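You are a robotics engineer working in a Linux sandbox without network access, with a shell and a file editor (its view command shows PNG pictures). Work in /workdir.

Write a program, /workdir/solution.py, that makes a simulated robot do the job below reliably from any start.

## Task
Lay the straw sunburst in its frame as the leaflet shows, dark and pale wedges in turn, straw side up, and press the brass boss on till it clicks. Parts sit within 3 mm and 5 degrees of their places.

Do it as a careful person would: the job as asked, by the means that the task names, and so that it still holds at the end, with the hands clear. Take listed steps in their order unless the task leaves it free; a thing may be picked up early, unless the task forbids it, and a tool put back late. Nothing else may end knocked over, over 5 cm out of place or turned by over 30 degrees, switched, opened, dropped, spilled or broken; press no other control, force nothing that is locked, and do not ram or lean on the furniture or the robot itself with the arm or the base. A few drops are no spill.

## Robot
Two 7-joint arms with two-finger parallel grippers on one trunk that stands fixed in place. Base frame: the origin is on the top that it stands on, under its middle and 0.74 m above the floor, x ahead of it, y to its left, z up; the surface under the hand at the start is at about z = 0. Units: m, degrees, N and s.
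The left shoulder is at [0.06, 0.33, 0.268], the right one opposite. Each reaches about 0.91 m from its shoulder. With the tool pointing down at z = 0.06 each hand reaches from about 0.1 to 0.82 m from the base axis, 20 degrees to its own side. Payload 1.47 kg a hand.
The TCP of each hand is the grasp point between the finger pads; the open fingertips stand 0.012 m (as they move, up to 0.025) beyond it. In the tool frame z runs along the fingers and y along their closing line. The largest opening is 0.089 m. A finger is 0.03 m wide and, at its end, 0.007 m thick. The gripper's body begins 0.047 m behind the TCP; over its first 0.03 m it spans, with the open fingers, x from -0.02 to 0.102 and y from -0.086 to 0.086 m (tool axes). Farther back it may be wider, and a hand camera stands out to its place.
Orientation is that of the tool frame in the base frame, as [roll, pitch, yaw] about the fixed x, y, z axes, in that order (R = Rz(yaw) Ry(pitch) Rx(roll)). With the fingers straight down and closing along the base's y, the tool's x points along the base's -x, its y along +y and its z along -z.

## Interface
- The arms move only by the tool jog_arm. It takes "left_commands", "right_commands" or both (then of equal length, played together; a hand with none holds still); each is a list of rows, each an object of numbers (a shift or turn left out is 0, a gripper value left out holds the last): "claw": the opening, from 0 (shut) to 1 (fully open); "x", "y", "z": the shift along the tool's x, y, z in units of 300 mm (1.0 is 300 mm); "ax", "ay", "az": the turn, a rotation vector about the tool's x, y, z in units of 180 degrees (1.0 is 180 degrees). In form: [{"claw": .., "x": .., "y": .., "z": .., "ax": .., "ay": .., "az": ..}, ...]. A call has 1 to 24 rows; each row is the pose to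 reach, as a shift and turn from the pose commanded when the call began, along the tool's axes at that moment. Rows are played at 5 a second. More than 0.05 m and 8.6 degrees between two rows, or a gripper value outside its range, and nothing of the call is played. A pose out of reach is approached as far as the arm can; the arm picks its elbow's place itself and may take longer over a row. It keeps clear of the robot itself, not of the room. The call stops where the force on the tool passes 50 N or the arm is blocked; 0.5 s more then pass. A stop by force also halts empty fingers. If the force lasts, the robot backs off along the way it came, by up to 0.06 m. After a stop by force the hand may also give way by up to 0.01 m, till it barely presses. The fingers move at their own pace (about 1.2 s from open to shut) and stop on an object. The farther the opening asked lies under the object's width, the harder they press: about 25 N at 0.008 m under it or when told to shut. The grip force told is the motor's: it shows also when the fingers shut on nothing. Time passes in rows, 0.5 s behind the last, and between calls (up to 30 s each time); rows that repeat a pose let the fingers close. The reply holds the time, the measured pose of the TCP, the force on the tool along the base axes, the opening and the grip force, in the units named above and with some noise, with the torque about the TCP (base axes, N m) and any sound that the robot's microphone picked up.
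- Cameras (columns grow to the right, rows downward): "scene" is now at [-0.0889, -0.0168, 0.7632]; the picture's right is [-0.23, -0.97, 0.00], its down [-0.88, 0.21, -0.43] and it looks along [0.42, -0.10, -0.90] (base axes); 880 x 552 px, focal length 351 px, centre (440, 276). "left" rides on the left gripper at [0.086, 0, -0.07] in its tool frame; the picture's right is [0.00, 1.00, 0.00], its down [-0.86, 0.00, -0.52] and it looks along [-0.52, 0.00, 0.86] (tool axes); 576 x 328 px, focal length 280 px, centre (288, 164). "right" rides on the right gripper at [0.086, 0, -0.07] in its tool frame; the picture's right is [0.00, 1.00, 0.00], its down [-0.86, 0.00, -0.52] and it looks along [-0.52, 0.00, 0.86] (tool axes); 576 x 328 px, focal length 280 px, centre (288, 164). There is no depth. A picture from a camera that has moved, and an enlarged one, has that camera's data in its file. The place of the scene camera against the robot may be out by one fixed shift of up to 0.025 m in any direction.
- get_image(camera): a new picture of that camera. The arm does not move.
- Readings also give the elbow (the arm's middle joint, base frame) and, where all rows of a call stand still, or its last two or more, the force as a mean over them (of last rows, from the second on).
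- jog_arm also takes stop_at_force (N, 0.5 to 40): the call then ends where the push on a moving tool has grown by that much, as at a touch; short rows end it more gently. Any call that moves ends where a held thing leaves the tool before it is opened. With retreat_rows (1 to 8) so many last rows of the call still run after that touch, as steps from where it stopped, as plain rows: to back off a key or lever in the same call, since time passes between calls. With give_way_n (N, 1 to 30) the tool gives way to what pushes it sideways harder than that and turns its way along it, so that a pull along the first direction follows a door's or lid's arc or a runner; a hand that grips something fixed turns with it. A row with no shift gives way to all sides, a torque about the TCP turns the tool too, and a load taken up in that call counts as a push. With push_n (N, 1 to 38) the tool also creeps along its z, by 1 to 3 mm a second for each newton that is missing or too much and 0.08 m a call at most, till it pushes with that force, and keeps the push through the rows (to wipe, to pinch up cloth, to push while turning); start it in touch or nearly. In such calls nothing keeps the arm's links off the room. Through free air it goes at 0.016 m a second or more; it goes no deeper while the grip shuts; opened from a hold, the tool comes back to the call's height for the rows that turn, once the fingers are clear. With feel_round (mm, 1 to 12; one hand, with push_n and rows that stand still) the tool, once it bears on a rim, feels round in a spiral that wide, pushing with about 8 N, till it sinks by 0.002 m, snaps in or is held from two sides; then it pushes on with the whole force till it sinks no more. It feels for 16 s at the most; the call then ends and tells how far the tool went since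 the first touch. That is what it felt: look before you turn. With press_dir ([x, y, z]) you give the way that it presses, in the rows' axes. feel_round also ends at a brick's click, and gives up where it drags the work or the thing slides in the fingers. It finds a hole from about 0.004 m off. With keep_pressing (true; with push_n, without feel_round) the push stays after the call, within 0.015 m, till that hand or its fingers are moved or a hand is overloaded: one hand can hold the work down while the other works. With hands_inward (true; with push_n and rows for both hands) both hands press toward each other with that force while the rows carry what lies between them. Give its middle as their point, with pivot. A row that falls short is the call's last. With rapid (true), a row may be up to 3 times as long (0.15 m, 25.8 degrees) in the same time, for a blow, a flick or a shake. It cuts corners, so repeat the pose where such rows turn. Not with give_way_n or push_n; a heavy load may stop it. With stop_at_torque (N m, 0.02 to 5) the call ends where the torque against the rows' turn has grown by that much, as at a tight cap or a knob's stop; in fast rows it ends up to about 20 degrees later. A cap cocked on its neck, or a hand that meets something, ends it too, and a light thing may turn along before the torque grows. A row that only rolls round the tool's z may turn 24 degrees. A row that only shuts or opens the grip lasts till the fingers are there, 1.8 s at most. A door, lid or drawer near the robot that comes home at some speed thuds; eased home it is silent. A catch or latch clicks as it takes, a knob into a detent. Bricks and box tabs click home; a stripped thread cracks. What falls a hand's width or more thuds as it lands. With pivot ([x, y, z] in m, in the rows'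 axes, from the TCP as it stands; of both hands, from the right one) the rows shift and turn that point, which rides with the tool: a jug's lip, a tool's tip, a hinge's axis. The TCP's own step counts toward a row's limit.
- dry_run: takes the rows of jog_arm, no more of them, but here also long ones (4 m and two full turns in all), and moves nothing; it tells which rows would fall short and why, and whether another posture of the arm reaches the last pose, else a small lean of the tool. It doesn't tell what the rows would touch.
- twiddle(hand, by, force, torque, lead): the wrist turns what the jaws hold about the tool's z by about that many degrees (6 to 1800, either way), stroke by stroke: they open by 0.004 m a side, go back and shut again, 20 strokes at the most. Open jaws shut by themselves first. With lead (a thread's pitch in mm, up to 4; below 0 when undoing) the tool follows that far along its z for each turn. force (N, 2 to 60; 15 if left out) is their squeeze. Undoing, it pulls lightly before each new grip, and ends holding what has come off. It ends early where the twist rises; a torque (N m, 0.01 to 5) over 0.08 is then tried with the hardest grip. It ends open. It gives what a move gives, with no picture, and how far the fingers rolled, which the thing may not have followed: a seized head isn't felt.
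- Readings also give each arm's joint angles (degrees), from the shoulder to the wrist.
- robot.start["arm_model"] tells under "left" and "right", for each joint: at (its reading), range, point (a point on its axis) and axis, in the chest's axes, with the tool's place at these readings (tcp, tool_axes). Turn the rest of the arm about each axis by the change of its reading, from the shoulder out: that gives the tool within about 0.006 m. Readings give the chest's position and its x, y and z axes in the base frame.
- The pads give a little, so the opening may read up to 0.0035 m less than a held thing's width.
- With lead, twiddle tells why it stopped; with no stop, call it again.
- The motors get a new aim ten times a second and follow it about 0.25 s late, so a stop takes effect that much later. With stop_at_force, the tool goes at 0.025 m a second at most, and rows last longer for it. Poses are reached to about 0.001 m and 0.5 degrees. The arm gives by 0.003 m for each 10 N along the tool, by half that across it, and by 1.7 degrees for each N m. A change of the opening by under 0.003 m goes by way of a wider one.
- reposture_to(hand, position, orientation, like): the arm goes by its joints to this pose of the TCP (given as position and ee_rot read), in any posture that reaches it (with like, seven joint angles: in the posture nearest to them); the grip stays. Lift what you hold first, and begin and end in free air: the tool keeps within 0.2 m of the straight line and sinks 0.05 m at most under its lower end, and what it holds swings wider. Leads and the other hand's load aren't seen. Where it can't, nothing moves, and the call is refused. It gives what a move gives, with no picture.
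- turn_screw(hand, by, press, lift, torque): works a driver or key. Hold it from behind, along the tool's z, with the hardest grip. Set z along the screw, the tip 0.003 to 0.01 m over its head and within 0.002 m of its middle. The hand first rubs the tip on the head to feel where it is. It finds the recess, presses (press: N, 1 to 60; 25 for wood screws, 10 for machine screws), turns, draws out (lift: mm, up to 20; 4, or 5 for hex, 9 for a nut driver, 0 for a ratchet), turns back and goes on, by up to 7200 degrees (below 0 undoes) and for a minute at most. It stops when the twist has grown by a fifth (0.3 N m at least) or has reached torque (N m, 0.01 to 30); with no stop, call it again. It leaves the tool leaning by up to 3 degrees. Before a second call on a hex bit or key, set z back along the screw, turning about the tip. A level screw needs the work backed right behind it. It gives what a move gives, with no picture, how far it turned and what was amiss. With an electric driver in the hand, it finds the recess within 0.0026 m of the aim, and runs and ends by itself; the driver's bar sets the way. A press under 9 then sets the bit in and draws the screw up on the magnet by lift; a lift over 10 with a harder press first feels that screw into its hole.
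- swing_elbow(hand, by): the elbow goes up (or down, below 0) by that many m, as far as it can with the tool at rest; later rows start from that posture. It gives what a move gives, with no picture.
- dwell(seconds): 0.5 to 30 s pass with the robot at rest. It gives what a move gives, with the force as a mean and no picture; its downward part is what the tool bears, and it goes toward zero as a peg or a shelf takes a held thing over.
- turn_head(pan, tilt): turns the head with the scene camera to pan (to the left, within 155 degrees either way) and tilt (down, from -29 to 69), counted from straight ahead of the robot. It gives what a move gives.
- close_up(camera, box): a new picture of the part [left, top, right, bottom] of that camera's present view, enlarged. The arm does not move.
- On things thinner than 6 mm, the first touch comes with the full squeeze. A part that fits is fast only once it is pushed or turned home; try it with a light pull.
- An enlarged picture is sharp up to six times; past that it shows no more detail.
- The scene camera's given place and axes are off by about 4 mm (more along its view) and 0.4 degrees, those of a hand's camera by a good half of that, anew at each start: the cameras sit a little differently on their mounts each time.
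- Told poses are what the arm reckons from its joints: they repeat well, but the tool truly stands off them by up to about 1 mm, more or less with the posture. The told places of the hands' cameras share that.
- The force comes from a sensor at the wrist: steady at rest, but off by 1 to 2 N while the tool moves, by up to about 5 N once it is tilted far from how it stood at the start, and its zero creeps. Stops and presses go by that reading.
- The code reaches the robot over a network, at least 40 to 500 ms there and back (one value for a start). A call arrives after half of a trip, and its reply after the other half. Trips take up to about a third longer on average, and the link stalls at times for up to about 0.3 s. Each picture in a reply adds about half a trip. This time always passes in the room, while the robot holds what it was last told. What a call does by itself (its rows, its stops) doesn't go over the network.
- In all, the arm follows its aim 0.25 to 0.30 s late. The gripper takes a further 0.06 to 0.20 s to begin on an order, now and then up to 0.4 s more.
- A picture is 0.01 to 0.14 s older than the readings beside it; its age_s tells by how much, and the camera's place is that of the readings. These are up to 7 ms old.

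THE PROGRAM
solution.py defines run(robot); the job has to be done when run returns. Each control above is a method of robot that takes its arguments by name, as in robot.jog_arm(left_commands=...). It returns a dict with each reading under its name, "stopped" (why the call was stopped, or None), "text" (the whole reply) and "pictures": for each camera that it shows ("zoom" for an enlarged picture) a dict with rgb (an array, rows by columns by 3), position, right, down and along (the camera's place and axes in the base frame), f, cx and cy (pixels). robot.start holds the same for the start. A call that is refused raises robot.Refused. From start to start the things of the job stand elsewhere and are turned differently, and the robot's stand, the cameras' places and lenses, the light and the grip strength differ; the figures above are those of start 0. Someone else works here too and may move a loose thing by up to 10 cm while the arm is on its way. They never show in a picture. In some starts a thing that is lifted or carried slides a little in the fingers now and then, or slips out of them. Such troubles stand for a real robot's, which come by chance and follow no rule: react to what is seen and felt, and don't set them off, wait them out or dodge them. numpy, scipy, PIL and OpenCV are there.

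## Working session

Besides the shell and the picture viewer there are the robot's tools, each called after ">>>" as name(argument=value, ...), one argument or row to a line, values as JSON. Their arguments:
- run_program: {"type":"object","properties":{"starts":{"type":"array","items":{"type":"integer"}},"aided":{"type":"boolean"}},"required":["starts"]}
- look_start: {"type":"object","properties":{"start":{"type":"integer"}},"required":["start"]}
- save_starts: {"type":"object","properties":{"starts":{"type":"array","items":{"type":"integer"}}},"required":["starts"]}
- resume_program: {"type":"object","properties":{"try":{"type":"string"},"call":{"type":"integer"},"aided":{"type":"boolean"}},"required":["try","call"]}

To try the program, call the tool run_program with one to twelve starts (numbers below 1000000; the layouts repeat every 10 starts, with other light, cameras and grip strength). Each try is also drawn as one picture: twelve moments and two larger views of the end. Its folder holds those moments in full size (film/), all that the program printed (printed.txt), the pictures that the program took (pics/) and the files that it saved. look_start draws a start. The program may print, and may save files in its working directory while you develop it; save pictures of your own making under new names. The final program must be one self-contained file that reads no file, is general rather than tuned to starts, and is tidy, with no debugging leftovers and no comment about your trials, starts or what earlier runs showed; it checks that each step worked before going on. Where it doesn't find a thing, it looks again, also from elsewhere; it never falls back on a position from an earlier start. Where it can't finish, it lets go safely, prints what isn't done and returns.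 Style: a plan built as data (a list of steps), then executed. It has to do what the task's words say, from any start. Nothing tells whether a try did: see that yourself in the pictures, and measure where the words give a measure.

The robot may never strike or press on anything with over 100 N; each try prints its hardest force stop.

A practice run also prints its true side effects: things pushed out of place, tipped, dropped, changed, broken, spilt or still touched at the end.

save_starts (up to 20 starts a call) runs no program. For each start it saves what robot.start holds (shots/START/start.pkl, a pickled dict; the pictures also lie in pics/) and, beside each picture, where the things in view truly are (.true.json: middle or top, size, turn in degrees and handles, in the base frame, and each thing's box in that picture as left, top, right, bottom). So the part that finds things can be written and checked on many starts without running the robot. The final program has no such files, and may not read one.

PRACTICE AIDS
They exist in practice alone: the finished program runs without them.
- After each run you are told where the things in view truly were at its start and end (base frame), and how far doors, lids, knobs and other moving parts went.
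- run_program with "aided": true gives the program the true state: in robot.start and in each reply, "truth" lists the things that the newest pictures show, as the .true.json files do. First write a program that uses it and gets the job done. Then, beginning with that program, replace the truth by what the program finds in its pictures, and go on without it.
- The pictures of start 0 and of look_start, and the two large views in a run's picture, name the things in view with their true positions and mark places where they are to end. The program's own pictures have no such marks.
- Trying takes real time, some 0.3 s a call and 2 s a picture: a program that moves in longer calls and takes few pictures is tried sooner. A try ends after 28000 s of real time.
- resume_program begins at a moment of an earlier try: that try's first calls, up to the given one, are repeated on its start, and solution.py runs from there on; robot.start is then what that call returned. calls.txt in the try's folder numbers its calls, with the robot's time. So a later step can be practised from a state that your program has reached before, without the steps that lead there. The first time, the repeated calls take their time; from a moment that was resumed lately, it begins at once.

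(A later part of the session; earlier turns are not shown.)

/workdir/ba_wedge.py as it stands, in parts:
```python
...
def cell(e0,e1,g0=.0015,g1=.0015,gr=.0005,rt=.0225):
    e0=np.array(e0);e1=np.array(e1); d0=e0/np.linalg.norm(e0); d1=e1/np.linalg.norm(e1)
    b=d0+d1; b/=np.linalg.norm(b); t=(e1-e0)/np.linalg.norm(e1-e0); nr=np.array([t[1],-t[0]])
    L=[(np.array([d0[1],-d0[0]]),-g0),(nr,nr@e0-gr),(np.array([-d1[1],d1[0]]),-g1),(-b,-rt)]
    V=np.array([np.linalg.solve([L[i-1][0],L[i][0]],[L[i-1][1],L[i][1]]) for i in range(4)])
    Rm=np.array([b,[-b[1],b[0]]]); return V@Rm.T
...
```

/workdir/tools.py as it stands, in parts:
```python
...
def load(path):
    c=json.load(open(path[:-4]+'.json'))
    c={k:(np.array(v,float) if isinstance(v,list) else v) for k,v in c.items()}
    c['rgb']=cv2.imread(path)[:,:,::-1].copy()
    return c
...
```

```bash
mkdir -p /workdir/src; cd /workdir; cat > src/a_head.py <<'EOF'
"""Lay the straw sunburst in its frame and press the brass boss on.

The job is a list of steps (PLAN, at the end of this file) in the leaflet's order. Each part is
found in the pictures, measured again in the fingers against its cell, set down by touch and
checked afterwards. Lengths are in metres and angles in degrees unless a name says otherwise.
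"""
from dataclasses import dataclass, field

import cv2
import numpy as np
from scipy.ndimage import map_coordinates
from scipy.optimize import least_squares
from scipy.spatial import ConvexHull
from scipy.spatial.transform import Rotation

EOF
cat > src/b_geom.py <<'EOF'

# ---------------------------------------------------------------------------------------------
# Poses (4 x 4 matrices)
# ---------------------------------------------------------------------------------------------

def pose(x=0.0, y=0.0, z=0.0, yaw=0.0):
    """A level pose."""
    c, s = np.cos(np.radians(yaw)), np.sin(np.radians(yaw))
    return np.array([[c, -s, 0, x], [s, c, 0, y], [0, 0, 1, z], [0, 0, 0, 1.0]])


def motion(step):
    """The pose made of a shift step[:3] and a rotation vector step[3:]."""
    result = np.eye(4)
    result[:3, :3] = Rotation.from_rotvec(step[3:], degrees=True).as_matrix()
    result[:3, 3] = step[:3]
    return result


def step_between(a, b):
    """The shift and rotation vector, along a's axes, that lead from pose a to pose b."""
    delta = inverse(a) @ b
    return np.r_[delta[:3, 3], Rotation.from_matrix(delta[:3, :3]).as_rotvec(degrees=True)]


def inverse(place):
    return np.linalg.inv(place)


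def carried(place, points):
    """Points given in a pose's axes, in the outer axes."""
    return np.asarray(points) @ place[:3, :3].T + place[:3, 3]


def yaw_of(place):
    return np.degrees(np.arctan2(place[1, 0], place[0, 0]))


def tilt_of(place):
    return np.degrees(np.arccos(min(1.0, abs(place[2, 2]))))


def apart(a, b):
    """The level distance between two poses."""
    return np.linalg.norm(a[:2, 3] - b[:2, 3])


def wrapped(angle):
    return (angle + 180.0) % 360.0 - 180.0


def unit(vectors):
    vectors = np.asarray(vectors, float)
    return vectors / np.maximum(np.linalg.norm(vectors, axis=-1, keepdims=True), 1e-12)


# ---------------------------------------------------------------------------------------------
# The kit: convex solids with the rough colours of their faces
# ---------------------------------------------------------------------------------------------

UNKNOWN = (np.nan,) * 3
TABLE_COLOUR = (100, 76, 56)


class Solid:
    """A convex body: its corners, face planes, face colours and sharp edges."""

    def __init__(self, corners, top=UNKNOWN, side=UNKNOWN, sharp=20.0):
        self.corners = np.asarray(corners, float)
        hull = ConvexHull(self.corners)
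        _, first = np.unique(np.round(hull.equations, 5) + 0.0, axis=0, return_index=True)
        self.planes = hull.equations[first]
        self.colours = np.where(self.planes[:, 2:3] > 0.5, top, side).astype(float)
        edges = {}
        for face, neighbours in enumerate(hull.neighbors):
            for k, other in enumerate(neighbours):
                normals = hull.equations[[face, other], :3]
                if normals[0] @ normals[1] < np.cos(np.radians(sharp)):
                    edges[tuple(sorted(np.delete(hull.simplices[face], k)))] = True
        self.edges = self.corners[np.array(list(edges))]

    def entry(self, eye, rays):
        """Where rays from an eye (in the solid's axes) enter it: distance and face colour."""
        slopes = rays @ self.planes[:, :3].T
        slopes[np.abs(slopes) < 1e-9] = 1e-9
        reach = -(self.planes[:, :3] @ eye + self.planes[:, 3]) / slopes
        front = np.where(slopes < 0, reach, -np.inf)
        enter, leave = front.max(1), np.where(slopes > 0, reach, np.inf).min(1)
        return np.where((enter < leave) & (enter > 0), enter, np.inf), self.colours[front.argmax(1)]


def prism(outline, low, high, *colours):
    return Solid([(x, y, z) for z in (low, high) for x, y in outline], *colours)


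def rectangle(x0, x1, y0, y1):
    return np.array([(x0, y0), (x1, y0), (x1, y1), (x0, y1)])


def circle(radius, count=24):
    angles = np.arange(count) * 2 * np.pi / count
    return radius * np.c_[np.cos(angles), np.sin(angles)]


# The frame's axes: origin on the table under the hub, x across the frame and away from the robot.
HALF_X, HALF_Y, RIM_WIDTH = 0.085, 0.130, 0.012
FLOOR, RIB_TOP, RIM_TOP, HUB_TOP, PIN_TOP = 0.009, 0.0128, 0.018, 0.028, 0.036
HUB_RADIUS = 0.0213
BOSS_RADIUS, BOSS_WALL, BOSS_HEIGHT = 0.027, 0.010, 0.017

# The ribs part the long sides into five and the short sides into three. Cell k lies between ribs
# k and k + 1, counted to the left from the middle of the far side; even cells take pale wedges.
RIB_ENDS = np.array([(HALF_X, HALF_Y * k / 5) for k in (-1, 1, 3, 5)]
                    + [(HALF_X / 3, HALF_Y), (-HALF_X / 3, HALF_Y)]
                    + [(-HALF_X, HALF_Y * k / 5) for k in (5, 3)])
RIB_ENDS = np.vstack([RIB_ENDS, -RIB_ENDS])


def frame_solids():
    wood, wall, brass = (118, 70, 42), (62, 35, 18), (125, 90, 15)
    out_x, out_y = HALF_X + RIM_WIDTH, HALF_Y + RIM_WIDTH
    solids = [prism(rectangle(-HALF_X, HALF_X, -HALF_Y, HALF_Y), 0, FLOOR, (225, 190, 150), wall),
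              prism(circle(HUB_RADIUS), FLOOR, HUB_TOP, wood, wall),
              prism(circle(0.004, 8), HUB_TOP, PIN_TOP)]
    for s in (1, -1):
        solids += [prism(s * rectangle(HALF_X, out_x, -out_y, out_y), 0, RIM_TOP, wood, wall),
                   prism(s * rectangle(-HALF_X, HALF_X, HALF_Y, out_y), 0, RIM_TOP, wood, wall)]
        solids += [prism(s * rectangle(0.090, 0.122, y - 0.014, y + 0.014), 0, 0.023)
                   for y in (-0.088, 0.088)]
    section = [(-0.001, FLOOR), (0.001, FLOOR), (-0.001, FLOOR + 0.002), (0.001, FLOOR + 0.002),
               (0.0, FLOOR + 0.0035)]
    for end in RIB_ENDS:
        along = unit(end)
        across = np.array([-along[1], along[0]])
        solids.append(Solid([(*(point + across * y), z) for point in (along * HUB_RADIUS, end)
                             for y, z in section], brass, brass))
    return solids


class Shape:
    """The wedge of one cell. Its origin is under its centre of mass, x toward its wide end."""

    RIB_GAP, RIM_GAP, TIP_RADIUS = 0.0015, 0.0006, 0.0225

    def __init__(self, cell):
        first, second = RIB_ENDS[cell], RIB_ENDS[(cell + 1) % 16]
        right, left, rim = unit(first), unit(second), unit(second - first)
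        middle = unit(right + left)
        outward = np.array([rim[1], -rim[0]])
        lines = [((right[1], -right[0]), -self.RIB_GAP), (outward, outward @ first - self.RIM_GAP),
                 ((-left[1], left[0]), -self.RIB_GAP), (-middle, -self.TIP_RADIUS)]
        corners = np.array([np.linalg.solve([lines[k - 1][0], lines[k][0]],
                                            [lines[k - 1][1], lines[k][1]]) for k in range(4)])
        moments = cv2.moments(corners.astype(np.float32) * 1000)
        centre = np.array([moments["m10"], moments["m01"]]) / moments["m00"] / 1000
        self.seat = pose(*centre, FLOOR, np.degrees(np.arctan2(middle[1], middle[0])))
        self.outline = carried(inverse(self.seat), np.c_[corners, np.zeros(4)])[:, :2]
        self.pale = cell % 2 == 0
        self.height = 0.018 if self.pale else 0.010
        colours = ((125, 195, 190), (35, 95, 95)) if self.pale else ((12, 72, 86), (6, 45, 54))
        self.solid = prism(self.outline, 0, self.height, *colours)
        self.name = f"{'pale' if self.pale else 'dark'} wedge {cell}"

    def sides_at(self, x):
        """The y of the right and of the left side at some x."""
        return [np.interp(x, *self.outline[list(ends)].T) for ends in ((0, 1), (3, 2))]


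FRAME_SOLIDS = frame_solids()
SHAPES = [Shape(cell) for cell in range(8)]


def shape_for(cell):
    """Opposite cells take wedges of the same shape."""
    return SHAPES[cell % 8]


def seat_of(cell):
    """The pose, in the frame's axes, of the wedge that lies in a cell."""
    return pose(yaw=180.0 * (cell // 8)) @ shape_for(cell).seat


def tip_length(opening):
    """How far the fingertips stand beyond the TCP: the fingers swing on parallel links."""
    return np.sqrt(0.055 ** 2 - (0.0355 - (0.089 - opening) / 2) ** 2) - 0.030


def finger_solids(opening):
    """Both fingers with a little margin, in the tool's axes."""
    tip, inner = tip_length(opening), opening / 2 - 0.001
    levels = [(tip + 0.001, 0.0165, 0.010), (tip - 0.020, 0.0175, 0.017), (tip - 0.065, 0.020, 0.032)]
    return [Solid([(x, s * y, z) for z, half, thick in levels for x in (-half, half)
                   for y in (inner, inner + thick)]) for s in (1, -1)]

EOF
cat > src/c_vision.py <<'EOF'

# ---------------------------------------------------------------------------------------------
# Pictures, and fitting solids to the edges in them
# ---------------------------------------------------------------------------------------------

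class Picture:
    """A picture with its camera. `fingers` are the (solid, pose) pairs that ride in front of it."""

    def __init__(self, data, mount=np.eye(4), tool=None, opening=None):
        self.rgb = np.asarray(data["rgb"])[:, :, :3].astype(np.float32)
        self.smooth = cv2.GaussianBlur(self.rgb, (0, 0), 0.7)
        self.focal, self.centre = float(data["f"]), np.array([data["cx"], data["cy"]], float)
        self.size = np.array(self.rgb.shape[1::-1])
        self.told = np.eye(4)
        axes = np.array([data["right"], data["down"], data["along"]], float).T
        self.told[:3, :3] = Rotation.from_matrix(axes).as_matrix()
        self.told[:3, 3] = data["position"]
        self.camera = self.told @ mount
        self.tool = tool
        self.fingers = [] if tool is None else [(solid, tool) for solid in finger_solids(opening)]

    @property
    def eye(self):
        return self.camera[:3, 3]

    def project(self, points, camera=None):
        camera = self.camera if camera is None else camera
        local = (np.asarray(points) - camera[:3, 3]) @ camera[:3, :3]
        return self.centre + self.focal * local[..., :2] / np.maximum(local[..., 2:], 1e-3)

    def rays(self, pixels):
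        flat = (np.asarray(pixels, float) - self.centre) / self.focal
        return unit(np.concatenate([flat, np.ones_like(flat[..., :1])], -1) @ self.camera[:3, :3].T)

    def on_level(self, pixels, z):
        """The points at height z that some pixels show."""
        rays = self.rays(pixels)
        return self.eye + rays * (z - self.eye[2]) / np.minimum(rays[..., 2:], -1e-3)

    def inside(self, pixels, margin=0.0):
        return np.all((pixels >= margin) & (pixels <= self.size - margin), axis=-1)

    def colours_at(self, pixels):
        where = [pixels[..., 1] - 0.5, pixels[..., 0] - 0.5]
        return np.stack([map_coordinates(self.smooth[:, :, c], where, order=1, mode="nearest")
                         for c in range(3)], -1)

    def expected(self, scene, pixels):
        """The distance and rough colour of what a scene, the fingers and the table show at pixels."""
        rays = self.rays(pixels)
        depth = -self.eye[2] / np.minimum(rays[:, 2], -1e-6)
        colour = np.tile(np.array(TABLE_COLOUR, float), (len(rays), 1))
        for solid, place in scene + self.fingers:
            box = self.project(carried(place, solid.corners))
            near = np.flatnonzero(np.all((pixels >= box.min(0) - 1) & (pixels <= box.max(0) + 1), 1))
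            if len(near):
                distance, faces = solid.entry(carried(inverse(place), self.eye), rays[near] @ place[:3, :3])
                closer = distance < depth[near]
                depth[near[closer]], colour[near[closer]] = distance[closer], faces[closer]
        return depth, colour

    def silhouette(self, solid, place):
        """The outline, in pixels, of a solid at a pose."""
        return cv2.convexHull(self.project(carried(place, solid.corners)).astype(np.float32))[:, 0]

    def cover(self, scene, grow=0):
        """A mask of the pixels that a scene's solids cover."""
        mask = np.zeros(self.rgb.shape[:2], np.uint8)
        for solid, place in scene:
            fill(mask, self.silhouette(solid, place))
        return grown(mask, grow)


def fill(mask, outline):
    cv2.fillConvexPoly(mask, np.round(np.clip(outline - 0.5, -8000, 8000) * 16).astype(np.int32), 1, shift=4)
    return mask


def grown(mask, pixels):
    kernel = cv2.getStructuringElement(cv2.MORPH_ELLIPSE, (2 * pixels + 1,) * 2)
    return cv2.dilate(mask.astype(np.uint8), kernel) > 0


@dataclass
class Matches:
    """Points on a model's edges, and where one picture shows those edges."""
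    picture: Picture
    points: np.ndarray
    normals: np.ndarray
    pixels: np.ndarray
    sought: int

    def errors(self, shift=np.eye(4), camera=None):
        shown = self.picture.project(carried(shift, self.points), camera)
        return ((shown - self.pixels) * self.normals).sum(1)


def match_edges(picture, model, rest, reach):
    """Look, within `reach` pixels, for each edge of a model that should show a clear contrast."""
    points, normals = [np.zeros((0, 3))], [np.zeros((0, 2))]
    for solid, place in model:
        edges = carried(place, solid.edges)
        for (a, b), (pa, pb) in zip(edges, picture.project(edges)):
            length = np.linalg.norm(pb - pa)
            if 3.0 < length < 5000.0:
                count = int(np.ceil(length / 5.0))
                points.append(a + np.outer((np.arange(count) + 0.5) / count, b - a))
                normals.append(np.tile([pb[1] - pa[1], pa[0] - pb[0]] / length, (count, 1)))
    points, normals = np.vstack(points), np.vstack(normals)
    pixels = picture.project(points)
    keep = picture.inside(pixels, 4.0)
    points, normals, pixels = points[keep], normals[keep], pixels[keep]

    offsets = (-0.3, 0.3, -1.6, 1.6, -4.0, 4.0)
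    depth, colour = picture.expected(model + rest, np.vstack([pixels + normals * o for o in offsets]))
    depth, colour = depth.reshape(6, -1), colour.reshape(6, -1, 3)
    contrast = colour[3] - colour[2]
    keep = ((np.abs(depth[:2] - np.linalg.norm(points - picture.eye, axis=1)).min(0) < 0.0015)
            & np.isfinite(colour).all((0, 2)) & (np.linalg.norm(contrast, axis=1) > 70)
            & (np.linalg.norm(colour[:2] - colour[2:4], axis=2).max(0) < 65))
    points, normals, pixels, contrast = points[keep], normals[keep], pixels[keep], contrast[keep]

    steps = np.arange(-reach - 0.5, reach + 0.51, 0.5)
    line = pixels[:, None] + normals[:, None] * steps[:, None]
    along = normals[:, None, ::-1] * (1.5, -1.5)
    profile = sum(picture.colours_at(line + along * k) for k in (-1, 0, 1)) / 3
    slope = (profile[:, 2:] - profile[:, :-2])
    rise = np.einsum("ijk,ik->ij", slope, unit(contrast))
    rise *= np.clip(rise / np.maximum(np.linalg.norm(slope, axis=2), 1e-6), 0, 1)
    peak = (rise[:, 1:-1] >= rise[:, :-2]) & (rise[:, 1:-1] > rise[:, 2:])
    merit = peak * rise[:, 1:-1] * (1 - 0.6 * (steps[2:-2] / reach) ** 2)
    best, row = merit.argmax(1) + 1, np.arange(len(points))
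    before, top, after = (rise[row, best + k] for k in (-1, 0, 1))
    offset = steps[best + 1] + 0.25 * (before - after) / np.minimum(before - 2 * top + after, -1e-6)
    found = merit.max(1) > 0.045 * np.linalg.norm(contrast, axis=1)
    return Matches(picture, points[found], normals[found],
                   (pixels + normals * offset[:, None])[found], len(points))


@dataclass
class Fit:
    """A fitted pose; `support` is the share of the sought edge points that lie within a pixel."""
    place: np.ndarray
    support: float
    count: int


LEVEL = (0.02, 0.02, 1e-6, 1e-3, 1e-3, 20.0)
EDGE_NOISE = 1.0


def fit_pose(pictures, body, guess, rest=(), spread=LEVEL, reaches=(8, 5, 3, 2)):
    """Move a body, a list of (solid, pose in the body's axes), till its edges lie on the pictures'.

    `spread` says how far the guess may be off along and about each of its axes.
    """
    spread, step = np.array(spread), np.zeros(6)
    for reach in reaches:
        place = guess @ motion(step * spread)
        model = [(solid, place @ local) for solid, local in body]
        matches = [match_edges(picture, model, list(rest), reach) for picture in pictures]
        back, scale = inverse(place), max(0.4, reach / 5)

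        def errors(values):
            shift = guess @ motion(values * spread) @ back
            return np.concatenate([m.errors(shift) for m in matches])

        def residuals(values):
            e = errors(values) / scale
            return np.r_[np.sign(e) * np.sqrt(np.log1p(e * e)) * scale / EDGE_NOISE, values]

        step = least_squares(residuals, step, max_nfev=15).x
    count = int((np.abs(errors(step)) < 1.0).sum())
    return Fit(guess @ motion(step * spread), count / max(1, sum(m.sought for m in matches)), count)


def whole(solids):
    """A body whose solids all share its axes."""
    return [(solid, np.eye(4)) for solid in solids]


def calibrate(pictures, body, frame, mount):
    """The frame's pose and the hand camera's true place on its mount, from views all round."""
    spread = np.array([0.02, 0.02, 0.002, 1e-3, 1e-3, 10.0] + [0.003] * 3 + [0.4] * 3)
    values = np.zeros(12)
    for reach in (7, 4, 3, 2):
        step = values * spread
        place = frame @ motion(step[:6])
        for picture in pictures:
            picture.camera = picture.told @ mount @ motion(step[6:])
        model = [(solid, place @ local) for solid, local in body]
        matches = [match_edges(picture, model, [], reach) for picture in pictures]

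        def errors(trial):
            shift = frame @ motion(trial[:6] * spread[:6]) @ inverse(place)
            offset = mount @ motion(trial[6:] * spread[6:])
            return np.concatenate([m.errors(shift, m.picture.told @ offset) for m in matches])

        values = least_squares(lambda v: np.r_[errors(v), v], values, loss="soft_l1", f_scale=0.5,
                               max_nfev=15).x
    step, count = values * spread, int((np.abs(errors(values)) < 1.0).sum())
    fit = Fit(frame @ motion(step[:6]), count / max(1, sum(m.sought for m in matches)), count)
    return fit, mount @ motion(step[6:])

EOF
cat > dev.py <<'EOF'
import glob,json,pickle,time,sys
src=''.join(open(f).read() for f in sorted(glob.glob('/workdir/src/*.py')))
exec(compile(src,'solution','exec'))
np.set_printoptions(precision=2,suppress=True,linewidth=170)
CAM_IN_TOOL=np.eye(4); CAM_IN_TOOL[:3,:3]=Rotation.from_matrix(np.array([[0,1,0],[-.855,0,-.5186],[-.5186,0,.855]]).T).as_matrix(); CAM_IN_TOOL[:3,3]=[.0854,0,-.07]
def raw(path):
    c=json.load(open(path[:-4]+'.json')); c['rgb']=cv2.imread(path)[:,:,::-1].copy(); return c
def pic(path,mount=np.eye(4),opening=0.0887):
    c=raw(path); p=Picture(c,mount)
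    if 'scene' in path or opening is None: return p
    return Picture(c,mount,p.told@inverse(CAM_IN_TOOL),opening)
def draw(p,scene=(),matches=(),k=2,img=None):
    im=cv2.resize(p.rgb[:,:,::-1].astype(np.uint8),None,fx=k,fy=k,interpolation=cv2.INTER_CUBIC) if img is None else img
    for s,T in list(scene):
        for a,b in p.project(carried(T,s.edges)):
            cv2.line(im,tuple(np.round((a*k-.5)*16).astype(int).tolist()),tuple(np.round((b*k-.5)*16).astype(int).tolist()),(255,0,255),1,cv2.LINE_AA,4)
    for m in matches:
        for q,e in zip(m.pixels,m.errors()):
            cv2.circle(im,tuple((q*k).astype(int).tolist()),1,(0,255,0) if abs(e)<1 else (0,0,255),-1)
    return im
def sheet(ims,n,path='/workdir/tmp/a.png'):
    ims=list(ims)
    while len(ims)%n: ims.append(ims[0]*0)
    cv2.imwrite(path,np.vstack([np.hstack(ims[i:i+n]) for i in range(0,len(ims),n)]))
def mm(step): return np.r_[step[:3]*1e3,step[3:]]
EOF
cat > t1.py <<'EOF'
from dev import *
fs=sorted(glob.glob('runs/004_start0/pics/*right.png'))[1:]
ps=[pic(f,opening=0.0 if '026' in f else .0887) for f in fs]
t=time.time()
fit,mount=calibrate(ps[:10],whole(FRAME_SOLIDS),pose(.302,-.14),np.eye(4)); print(time.time()-t)
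print(mm(step_between(pose(.3,-.14),fit.place)),fit.support,fit.count,mm(step_between(np.eye(4),mount)))
np.save('tmp/mount0.npy',mount)
ims=[]
for f,p in zip(fs,ps):
    p.camera=p.told@mount; t=time.time()
    g=fit_pose([p],whole(FRAME_SOLIDS),fit.place,spread=(.002,.002,.001,.1,.1,.5),reaches=(3,2))
    print(f[-13:],mm(step_between(fit.place,g.place)),round(g.support,2),g.count,round(time.time()-t,2))
    ims.append(draw(p,p.fingers+[(s,g.place) for s in FRAME_SOLIDS[2:11]],[match_edges(p,[(s,g.place) for s in FRAME_SOLIDS],[],2)],1.5))
sheet([ims[i] for i in (0,3,5,10)],2)
for s in SHAPES: print(s.name,(s.outline*1e3).round(1).tolist(),s.seat[:2,3]*1e3,round(yaw_of(s.seat),1))
EOF
python3 t1.py
```

```text
3.584434986114502
[ 0.63 -0.32 -6.   -0.    0.   -0.57] 0.8619322873658134 10438 [ 0.77 -1.88  5.19  0.06 -0.31  0.26]
002_right.png [ 0.21 -0.02  0.02 -0.08 -0.06  0.06] 0.93 970 0.14
004_right.png [-0.15  0.29  0.43 -0.09 -0.04  0.02] 0.83 1134 0.15
007_right.png [-0.07 -0.01  0.55  0.02 -0.03 -0.02] 0.93 1035 0.11
009_right.png [-0.15  0.04  0.25 -0.05 -0.    0.  ] 0.89 1240 0.16
011_right.png [-0.02  0.13  0.11  0.05  0.   -0.04] 0.89 975 0.11
014_right.png [-0.04  0.15  0.13  0.04  0.01  0.02] 0.85 1004 0.14
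016_right.png [ 0.05  0.08 -0.17  0.01  0.11 -0.08] 0.91 997 0.12
019_right.png [-0.13 -0.03  0.12 -0.04  0.08  0.03] 0.88 1296 0.15
021_right.png [-0.01 -0.13 -0.41  0.02  0.01 -0.05] 0.88 900 0.12
024_right.png [-0.54 -0.31 -0.66  0.03  0.06 -0.01] 0.78 1049 0.14
026_right.png [ 0.07  0.11  0.18  0.04  0.02 -0.  ] 0.88 904 0.13
062_right.png [ 3.39  0.62  1.24  0.16 -0.16  0.07] 0.53 635 0.11
068_right.png [ 0.48  0.01  1.23 -0.21  0.05  0.22] 0.41 438 0.12
pale wedge 0 [[-37.6, -5.3], [24.3, -24.2], [24.3, 24.2], [-37.6, 5.3]] [60.06  0.  ] 0.0
dark wedge 1 [[-47.2, -5.4], [17.2, -20.0], [41.0, 21.7], [-47.2, 1.7]] [59.55 36.21] 29.8
pale wedge 2 [[-70.8, -2.8], [21.9, -14.4], [57.6, 15.9], [-70.8, -0.2]] [59.23 72.11] 49.7
dark wedge 3 [[-75.2, -1.3], [53.6, -25.1], [33.1, 23.9], [-75.2, 3.9]] [38.95 89.66] 67.3
pale wedge 4 [[-67.3, -3.4], [39.6, -26.7], [39.6, 26.7], [-67.3, 3.4]] [ 0.   89.77] 90.0
dark wedge 5 [[-75.2, -3.9], [33.1, -23.9], [53.6, 25.1], [-75.2, 1.3]] [-38.95  89.66] 112.7
pale wedge 6 [[-70.8, 0.2], [57.6, -15.9], [21.9, 14.4], [-70.8, 2.8]] [-59.23  72.11] 130.3
dark wedge 7 [[-47.2, -1.7], [41.0, -21.7], [17.2, 20.0], [-47.2, 5.4]] [-59.55  36.21] 150.2
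```

View /workdir/tmp/a.png

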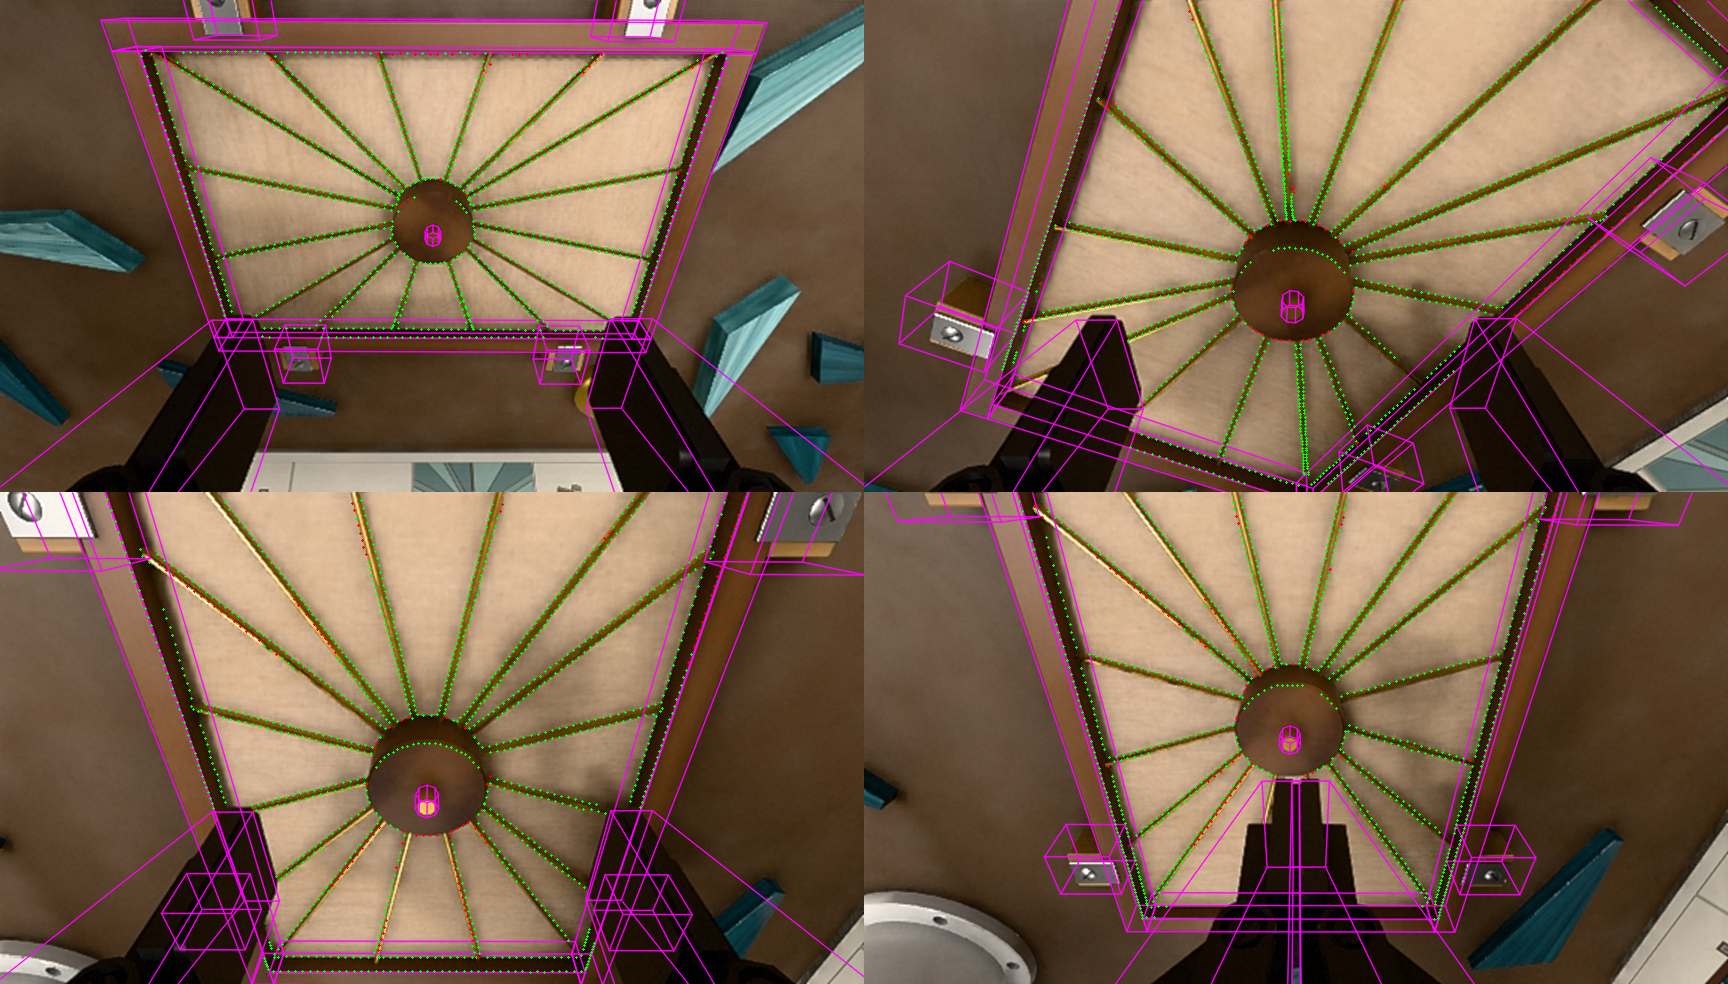

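```bash
cd /workdir; python3 - <<'EOF'
import re
s=open('src/c_vision.py').read()
s=s.replace("spread = np.array([0.02, 0.02, 0.002, 1e-3, 1e-3, 10.0] + [0.003] * 3 + [0.4] * 3)","spread = np.array(LEVEL + (0.003,) * 3 + (0.3,) * 3)")
s=s.replace("""least_squares(lambda v: np.r_[errors(v), v], values, loss="soft_l1", f_scale=0.5,
                               max_nfev=15).x""","""least_squares(lambda v: np.r_[tempered(errors(v), 0.7) / 10, v], values, max_nfev=15).x""")
s=s.replace("""        def residuals(values):
            e = errors(values) / scale
            return np.r_[np.sign(e) * np.sqrt(np.log1p(e * e)) * scale / EDGE_NOISE, values]

        step = least_squares(residuals, step, max_nfev=15).x""","""        step = least_squares(lambda v: np.r_[tempered(errors(v), scale), v], step, max_nfev=15).x""")
s=s.replace("EDGE_NOISE = 1.0\n","""

def tempered(errors, scale):
    \"\"\"Errors, with those far beyond `scale` counting for little.\"\"\"
    return np.sign(errors) * scale * np.sqrt(np.log1p((errors / scale) ** 2))
""")
open('src/c_vision.py','w').write(s)
s=open('src/b_geom.py').read()
s=s.replace('''FRAME_SOLIDS = frame_solids()
''','''class Boss:
    """The brass boss: a short cylinder under a low dome."""

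    outline, height, pale, name = circle(BOSS_RADIUS), BOSS_WALL, None, "brass boss"
    solid = Solid([(x, y, z) for radius, z in ((BOSS_RADIUS, 0), (BOSS_RADIUS, BOSS_WALL), (0.020, 0.0135),
                                               (0.008, BOSS_HEIGHT)) for x, y in circle(radius, 36)],
                  (170, 125, 10), (150, 105, 5))


BOSS = Boss()
FRAME_SOLIDS = frame_solids()
''')
open('src/b_geom.py','w').write(s)
EOF
cat > src/d_find.py <<'EOF'

# ---------------------------------------------------------------------------------------------
# Finding the parts, the frame and the leaflet
# ---------------------------------------------------------------------------------------------

def straw_mask(picture):
    r, g, b = picture.smooth.transpose(2, 0, 1)
    return (g - r > 0.14 * g + 4) & (b - r > 0.10 * b + 4) & (b < 1.55 * g)


def brass_mask(picture):
    r, g, b = picture.smooth.transpose(2, 0, 1)
    return (g - b > 0.62 * g + 4) & (g > 0.60 * r) & (g < 1.1 * r)


def wood_mask(picture):
    r, g, b = picture.smooth.transpose(2, 0, 1)
    return (r > 1.12 * b + 2) & (r > 1.05 * g)


def glare_mask(picture):
    r, g, b = picture.smooth.transpose(2, 0, 1)
    return (np.minimum(r, b) > 150) & (r < 1.12 * b)


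@dataclass(eq=False)
class Sighting:
    """A loose part. `misfit` is the mean distance of its outline from the one seen, in metres."""
    shape: object
    place: np.ndarray
    misfit: float


class OutlineMatcher:
    """Lays outlines of level parts over a colour mask."""

    CAP, HIDDEN = 0.004, 0.002

    def __init__(self, picture, mask, hidden):
        self.picture, self.hidden = picture, hidden
        border = grown(mask, 1) & ~mask & ~hidden
        self.distance = np.abs(np.where(mask, -0.5, 0.5) + cv2.distanceTransform(
            (~border).astype(np.uint8), cv2.DIST_L2, cv2.DIST_MASK_PRECISE))

    def misfits(self, shape, level, trials):
        """The misfit of a shape at each trial (x, y, yaw)."""
        corners = shape.outline[:, 0] + 1j * shape.outline[:, 1]
        sides = np.roll(corners, -1) - corners
        counts = np.ceil(np.abs(sides) / 0.008).astype(int)
        points = np.concatenate([c + s * (np.arange(n) + 0.5) / n for c, s, n in zip(corners, sides, counts)])
        turn = np.exp(1j * np.radians(trials[:, 2:]))
        points = points * turn + trials[:, :1] + 1j * trials[:, 1:2]
        outward = -1j * np.repeat(sides, counts) * turn
        facing = (outward.conj() * (complex(*self.picture.eye[:2]) - points)).real > 0
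        points = np.stack([points.real, points.imag, level + ~facing * shape.height], -1)
        pixels = self.picture.project(points)
        where = [pixels[..., 1] - 0.5, pixels[..., 0] - 0.5]
        size = np.linalg.norm(points[:, :1] - self.picture.eye, axis=-1) / self.picture.focal
        off = np.minimum(map_coordinates(self.distance, where, order=1) * size, self.CAP)
        unseen = map_coordinates(self.hidden, where, order=0, cval=True)
        return np.where(unseen, self.HIDDEN, off).mean(1)

    def best(self, shape, level, spots):
        """The best fit of a shape with its middle at or near one of some spots."""
        yaws = [0.0] if shape is BOSS else np.arange(0.0, 360.0, 8.0)
        trials = np.array([(x, y, yaw) for x, y in spots for yaw in yaws])
        trials = trials[np.argsort(self.misfits(shape, level, trials))[:6]]
        moves = np.array(np.meshgrid(*[(0, -1, 1)] * 3)).reshape(3, -1).T * (0.003, 0.003, 3.0)
        for size in (1.0, 1.0, 1.0, 0.5, 0.5, 0.25, 0.25):
            around = trials[:, None] + moves * size
            misfit = self.misfits(shape, level, around.reshape(-1, 3)).reshape(len(trials), -1)
            trials = around[np.arange(len(trials)), misfit.argmin(1)]
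        x, y, yaw = trials[misfit.min(1).argmin()]
        return Sighting(shape, pose(x, y, level, yaw), misfit.min())


def find_parts(picture, shapes, ignore=(), levels=(0.0,), near=None, within=0.1):
    """The parts of some shapes (wedges, or the boss) in a picture, but for what `ignore` covers."""
    mask = brass_mask(picture) if shapes[0] is BOSS else straw_mask(picture)
    covered = picture.cover(list(ignore) + picture.fingers, 2)
    mask = cv2.morphologyEx((mask & ~covered).astype(np.uint8), cv2.MORPH_OPEN, np.ones((2, 2), np.uint8),
                            anchor=(0, 0)) > 0
    matcher = OutlineMatcher(picture, mask, covered | (grown(glare_mask(picture), 2) & ~mask))
    found, left = [], mask.copy()
    count, labels = cv2.connectedComponents(mask.astype(np.uint8))
    for label in range(1, count):
        for _ in range(3):
            pixels = np.argwhere((labels == label) & left)[:, ::-1] + 0.5
            points = picture.on_level(pixels, levels[0] + 0.007)
            area = (np.linalg.norm(points - picture.eye, axis=1) ** 2).sum() / picture.focal ** 2
            if near is not None:
                points = points[np.linalg.norm(points[:, :2] - near[:2, 3], axis=1) < within]
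            if not 0.0004 < area < 0.014 or len(points) < 12:
                break
            spots = np.vstack([np.unique(np.round(points[:, :2] / 0.008), axis=0) * 0.008, points[:, :2].mean(0)])
            spots = spots[np.argsort(np.linalg.norm(spots - spots[-1], axis=1))[:25 if area < 0.005 else 200]]
            best = min((matcher.best(shape, level, spots) for shape in shapes for level in levels),
                       key=lambda sighting: sighting.misfit)
            inside = picture.cover([(best.shape.solid, best.place)]) & ~matcher.hidden
            if (inside & left).sum() < 0.6 * inside.sum() or not inside.any():
                break
            left &= ~grown(inside, 2)
            found.append(best)
    return found

EOF
cat > t2.py <<'EOF'
from dev import *
def kind(sh): return {0:.062,1:.088,2:.128,3:.129,4:.107,5:.129,6:.128,7:.088}[SHAPES.index(sh)]
rows=[]
for s in range(10):
    truth=[t for c in ('scene','left','right') for t in json.load(open(f'shots/{s}/pics/000_{c}.true.json'))['things']]
    ims=[]
    for c in ('scene','left','right'):
        p=pic(f'shots/{s}/pics/000_{c}.png'); t=time.time()
        F=find_parts(p,SHAPES); B=find_parts(p,[BOSS]); dt=time.time()-t
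        good=[];bad=[]
        for f in F:
            mid=carried(f.place,np.r_[(f.shape.outline.max(0)+f.shape.outline.min(0))/2,0])
            tr=min(truth,key=lambda t:np.linalg.norm(t['centre'][:2]-mid[:2])); d=np.linalg.norm(tr['centre'][:2]-mid[:2])
            ok=d<.04 and tr['size'][0]==kind(f.shape) and abs(wrapped(tr['yaw']-yaw_of(f.place)))<12
            (good if ok else bad).append(round(f.misfit*1e3,1) if ok else (round(f.misfit*1e3,1),mid[:2].round(2).tolist()))
        print(s,c,round(dt,1),'good',np.sort(good),'bad',[(float(a),b) for a,b in bad],'boss',[(round(float(b.misfit)*1e3,1),b.place[:2,3].round(2).tolist()) for b in B])
        if c=='scene': rows.append(draw(p,[(f.shape.solid,f.place) for f in F+B],k=1))
sheet(rows[:4],2)
EOF
python3 t2.py
```

```text
0 scene 1.6 good [1.2 1.2 1.3 1.4 1.5 1.6 1.6 1.6 1.6 1.7 1.8 1.8 1.8 1.8] bad [(2.2, [0.63, -0.31]), (2.2, [0.62, -0.36]), (2.2, [0.63, -0.22]), (1.9, [0.23, -0.45])] boss [(1.4, [0.46, 0.0])]
0 left 0.6 good [1.  1.1 1.1 1.5 1.7] bad [] boss [(2.2, [0.31, 0.7]), (1.7, [0.45, -0.01])]
0 right 1.2 good [1.  1.1 1.1 1.4 1.7] bad [(1.8, [0.51, 0.41]), (2.1, [0.59, -0.38]), (2.1, [0.58, -0.32]), (1.7, [0.59, -0.23])] boss [(1.1, [0.45, -0.01])]
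1 scene 2.2 good [1.  1.  1.1 1.1 1.1 1.2 1.2 1.3 1.3 1.3 1.3 1.4 1.4 1.5] bad [(2.0, [0.63, -0.21]), (2.0, [0.65, -0.17]), (2.2, [0.21, 0.33])] boss [(1.2, [0.48, -0.24])]
1 left 0.5 good [0.9 0.9 1.1 1.3 1.4 1.5] bad [(1.8, [0.43, 0.78])] boss []
1 right 1.4 good [0.8 0.8 1.1 1.5 1.6] bad [(1.9, [0.62, -0.36]), (1.8, [0.6, -0.22])] boss [(1.2, [0.46, -0.24])]
2 scene 2.6 good [1.1 1.2 1.2 1.3 1.3 1.3 1.3 1.4 1.4 1.5 1.6 1.6 1.6 1.7 1.7 1.8] bad [(2.3, [0.75, -0.43]), (2.4, [0.69, -0.34]), (2.0, [0.74, -0.26]), (2.3, [0.72, -0.29]), (2.2, [0.64, -0.17]), (2.3, [0.65, -0.11]), (2.3, [0.69, -0.06])] boss [(1.6, [0.55, -0.15])]
2 left 0.6 good [1.  1.  1.2] bad [(2.0, [0.4, 0.75])] boss []
2 right 1.4 good [0.9 1.3 1.3 1.4 1.6 1.7 1.8] bad [(1.8, [0.69, -0.22])] boss [(1.0, [0.53, -0.15])]
3 scene 1.8 good [1.  1.1 1.2 1.3 1.3 1.4 1.4 1.5 1.5 1.5 1.6 1.6 1.7 1.8 1.8] bad [(2.0, [0.67, -0.41]), (2.1, [0.66, -0.46]), (2.1, [0.67, -0.31]), (1.8, [0.48, 0.74])] boss [(1.8, [0.5, -0.25]), (2.3, [0.38, 0.64]), (2.3, [0.3, 0.63])]
3 left 0.8 good [0.9 1.1 1.1 1.3] bad [] boss []
3 right 1.4 good [1.2 1.4 1.4 1.4 1.7 1.8] bad [(2.0, [0.66, -0.44]), (2.0, [0.64, -0.41]), (1.7, [0.66, -0.31])] boss [(1.1, [0.48, -0.25])]
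4 scene 1.6 good [1.  1.1 1.1 1.2 1.2 1.4 1.5 1.5 1.5 1.5 1.6 1.6 1.8 1.8] bad [(2.1, [0.73, -0.09]), (1.9, [0.5, 0.87])] boss [(1.4, [0.53, -0.15]), (2.1, [0.48, 0.76]), (2.2, [0.39, 0.74])]
4 left 0.8 good [1.3 1.4 1.4 1.5] bad [(1.8, [0.64, 0.05]), (1.9, [0.69, 0.09])] boss []
4 right 1.4 good [0.9 1.  1.2 1.3 1.4 1.4 1.5 1.6 1.8] bad [(1.9, [0.43, -0.4]), (1.5, [0.65, -0.23]), (2.0, [0.68, -0.12])] boss [(1.1, [0.52, -0.14])]
5 scene 1.3 good [1.2 1.5 1.5 1.6 1.6 1.7 1.7 1.8 1.8 1.9 1.9 2.1] bad [(2.2, [0.71, -0.26]), (2.2, [0.71, -0.32]), (2.4, [0.71, -0.18]), (2.1, [0.48, 0.03]), (2.0, [0.24, -0.69])] boss [(2.3, [0.52, -0.11])]
5 left 0.7 good [0.8 0.9 0.9 1.2 1.4] bad [(1.7, [0.46, 0.74]), (2.1, [0.67, -0.24])] boss [(2.1, [0.27, 0.62]), (1.8, [0.49, -0.11])]
5 right 1.1 good [1.1 1.3 1.9] bad [(1.7, [0.67, -0.36]), (2.0, [0.65, -0.29]), (1.6, [0.66, -0.2])] boss [(0.8, [0.5, -0.11])]
6 scene 1.5 good [1.  1.1 1.1 1.1 1.2 1.3 1.3 1.3 1.3 1.4 1.4 1.4 1.4 2. ] bad [(2.1, [0.69, -0.33]), (2.1, [0.69, -0.39]), (2.2, [0.71, -0.26])] boss [(1.4, [0.51, -0.18]), (2.2, [0.3, 0.65])]
6 left 0.6 good [0.7 0.7 1.  1.3 1.6] bad [(1.6, [0.46, 0.74]), (1.9, [0.6, -0.12])] boss [(1.8, [0.36, 0.62])]
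6 right 1.3 good [1.  1.1 1.2 1.4 1.7 1.7] bad [(1.9, [0.53, -0.51]), (1.7, [0.64, -0.35]), (2.0, [0.69, -0.38]), (1.7, [0.69, -0.24])] boss [(1.0, [0.49, -0.18])]
7 scene 1.7 good [1.3 1.3 1.4 1.4 1.4 1.5 1.6 1.6 1.7 1.8 1.8 1.8 1.8 1.9] bad [(2.1, [0.69, -0.28]), (2.1, [0.7, -0.23]), (2.0, [0.73, -0.0])] boss [(1.8, [0.5, -0.2])]
7 left 0.3 good [0.9 0.9 2. ] bad [] boss []
7 right 1.1 good [1.  1.5 1.6 1.7 1.7 1.9 2. ] bad [(2.1, [0.66, -0.42]), (2.1, [0.65, -0.35]), (1.9, [0.68, -0.26])] boss [(1.0, [0.48, -0.2])]
8 scene 1.5 good [1.2 1.2 1.3 1.4 1.4 1.5 1.5 1.7 1.8 1.8 2. ] bad [(2.2, [0.69, -0.28]), (2.3, [0.71, -0.15])] boss [(2.0, [0.51, -0.21])]
8 left 0.2 good [0.9] bad [] boss []
8 right 2.1 good [0.8 1.  1.2 1.4] bad [(1.9, [0.6, -0.03]), (1.7, [0.67, -0.06]), (1.7, [0.65, -0.28]), (1.8, [0.66, -0.24]), (1.7, [0.65, 0.11]), (1.8, [0.63, 0.08]), (1.7, [0.66, -0.14]), (1.8, [0.67, -0.11]), (1.6, [0.65, 0.04]), (1.7, [0.69, 0.04]), (1.9, [0.89, -0.31]), (1.9, [1.0, -0.1]), (1.8, [1.01, -0.34]), (1.9, [1.0, 0.06])] boss [(0.7, [0.49, -0.21]), (1.8, [0.76, -0.05])]
9 scene 1.6 good [1.3 1.4 1.6 1.6 1.8 1.8 1.8 1.8 1.9 2.1 2.2] bad [(2.3, [0.7, -0.39]), (2.2, [0.69, -0.44]), (2.3, [0.71, -0.31]), (2.5, [0.48, -0.72]), (2.2, [0.44, -0.5]), (2.0, [0.34, -0.57]), (1.6, [0.32, -0.41]), (2.7, [0.48, 0.8])] boss [(1.8, [0.57, 0.08])]
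9 left 0.4 good [1.2 1.5 1.6 1.6] bad [] boss [(1.9, [0.55, 0.07])]
9 right 0.8 good [1.4 1.4 1.7 2. ] bad [(2.0, [0.65, -0.47]), (2.1, [0.64, -0.4]), (1.7, [0.65, -0.32])] boss [(1.3, [0.55, 0.06])]
```

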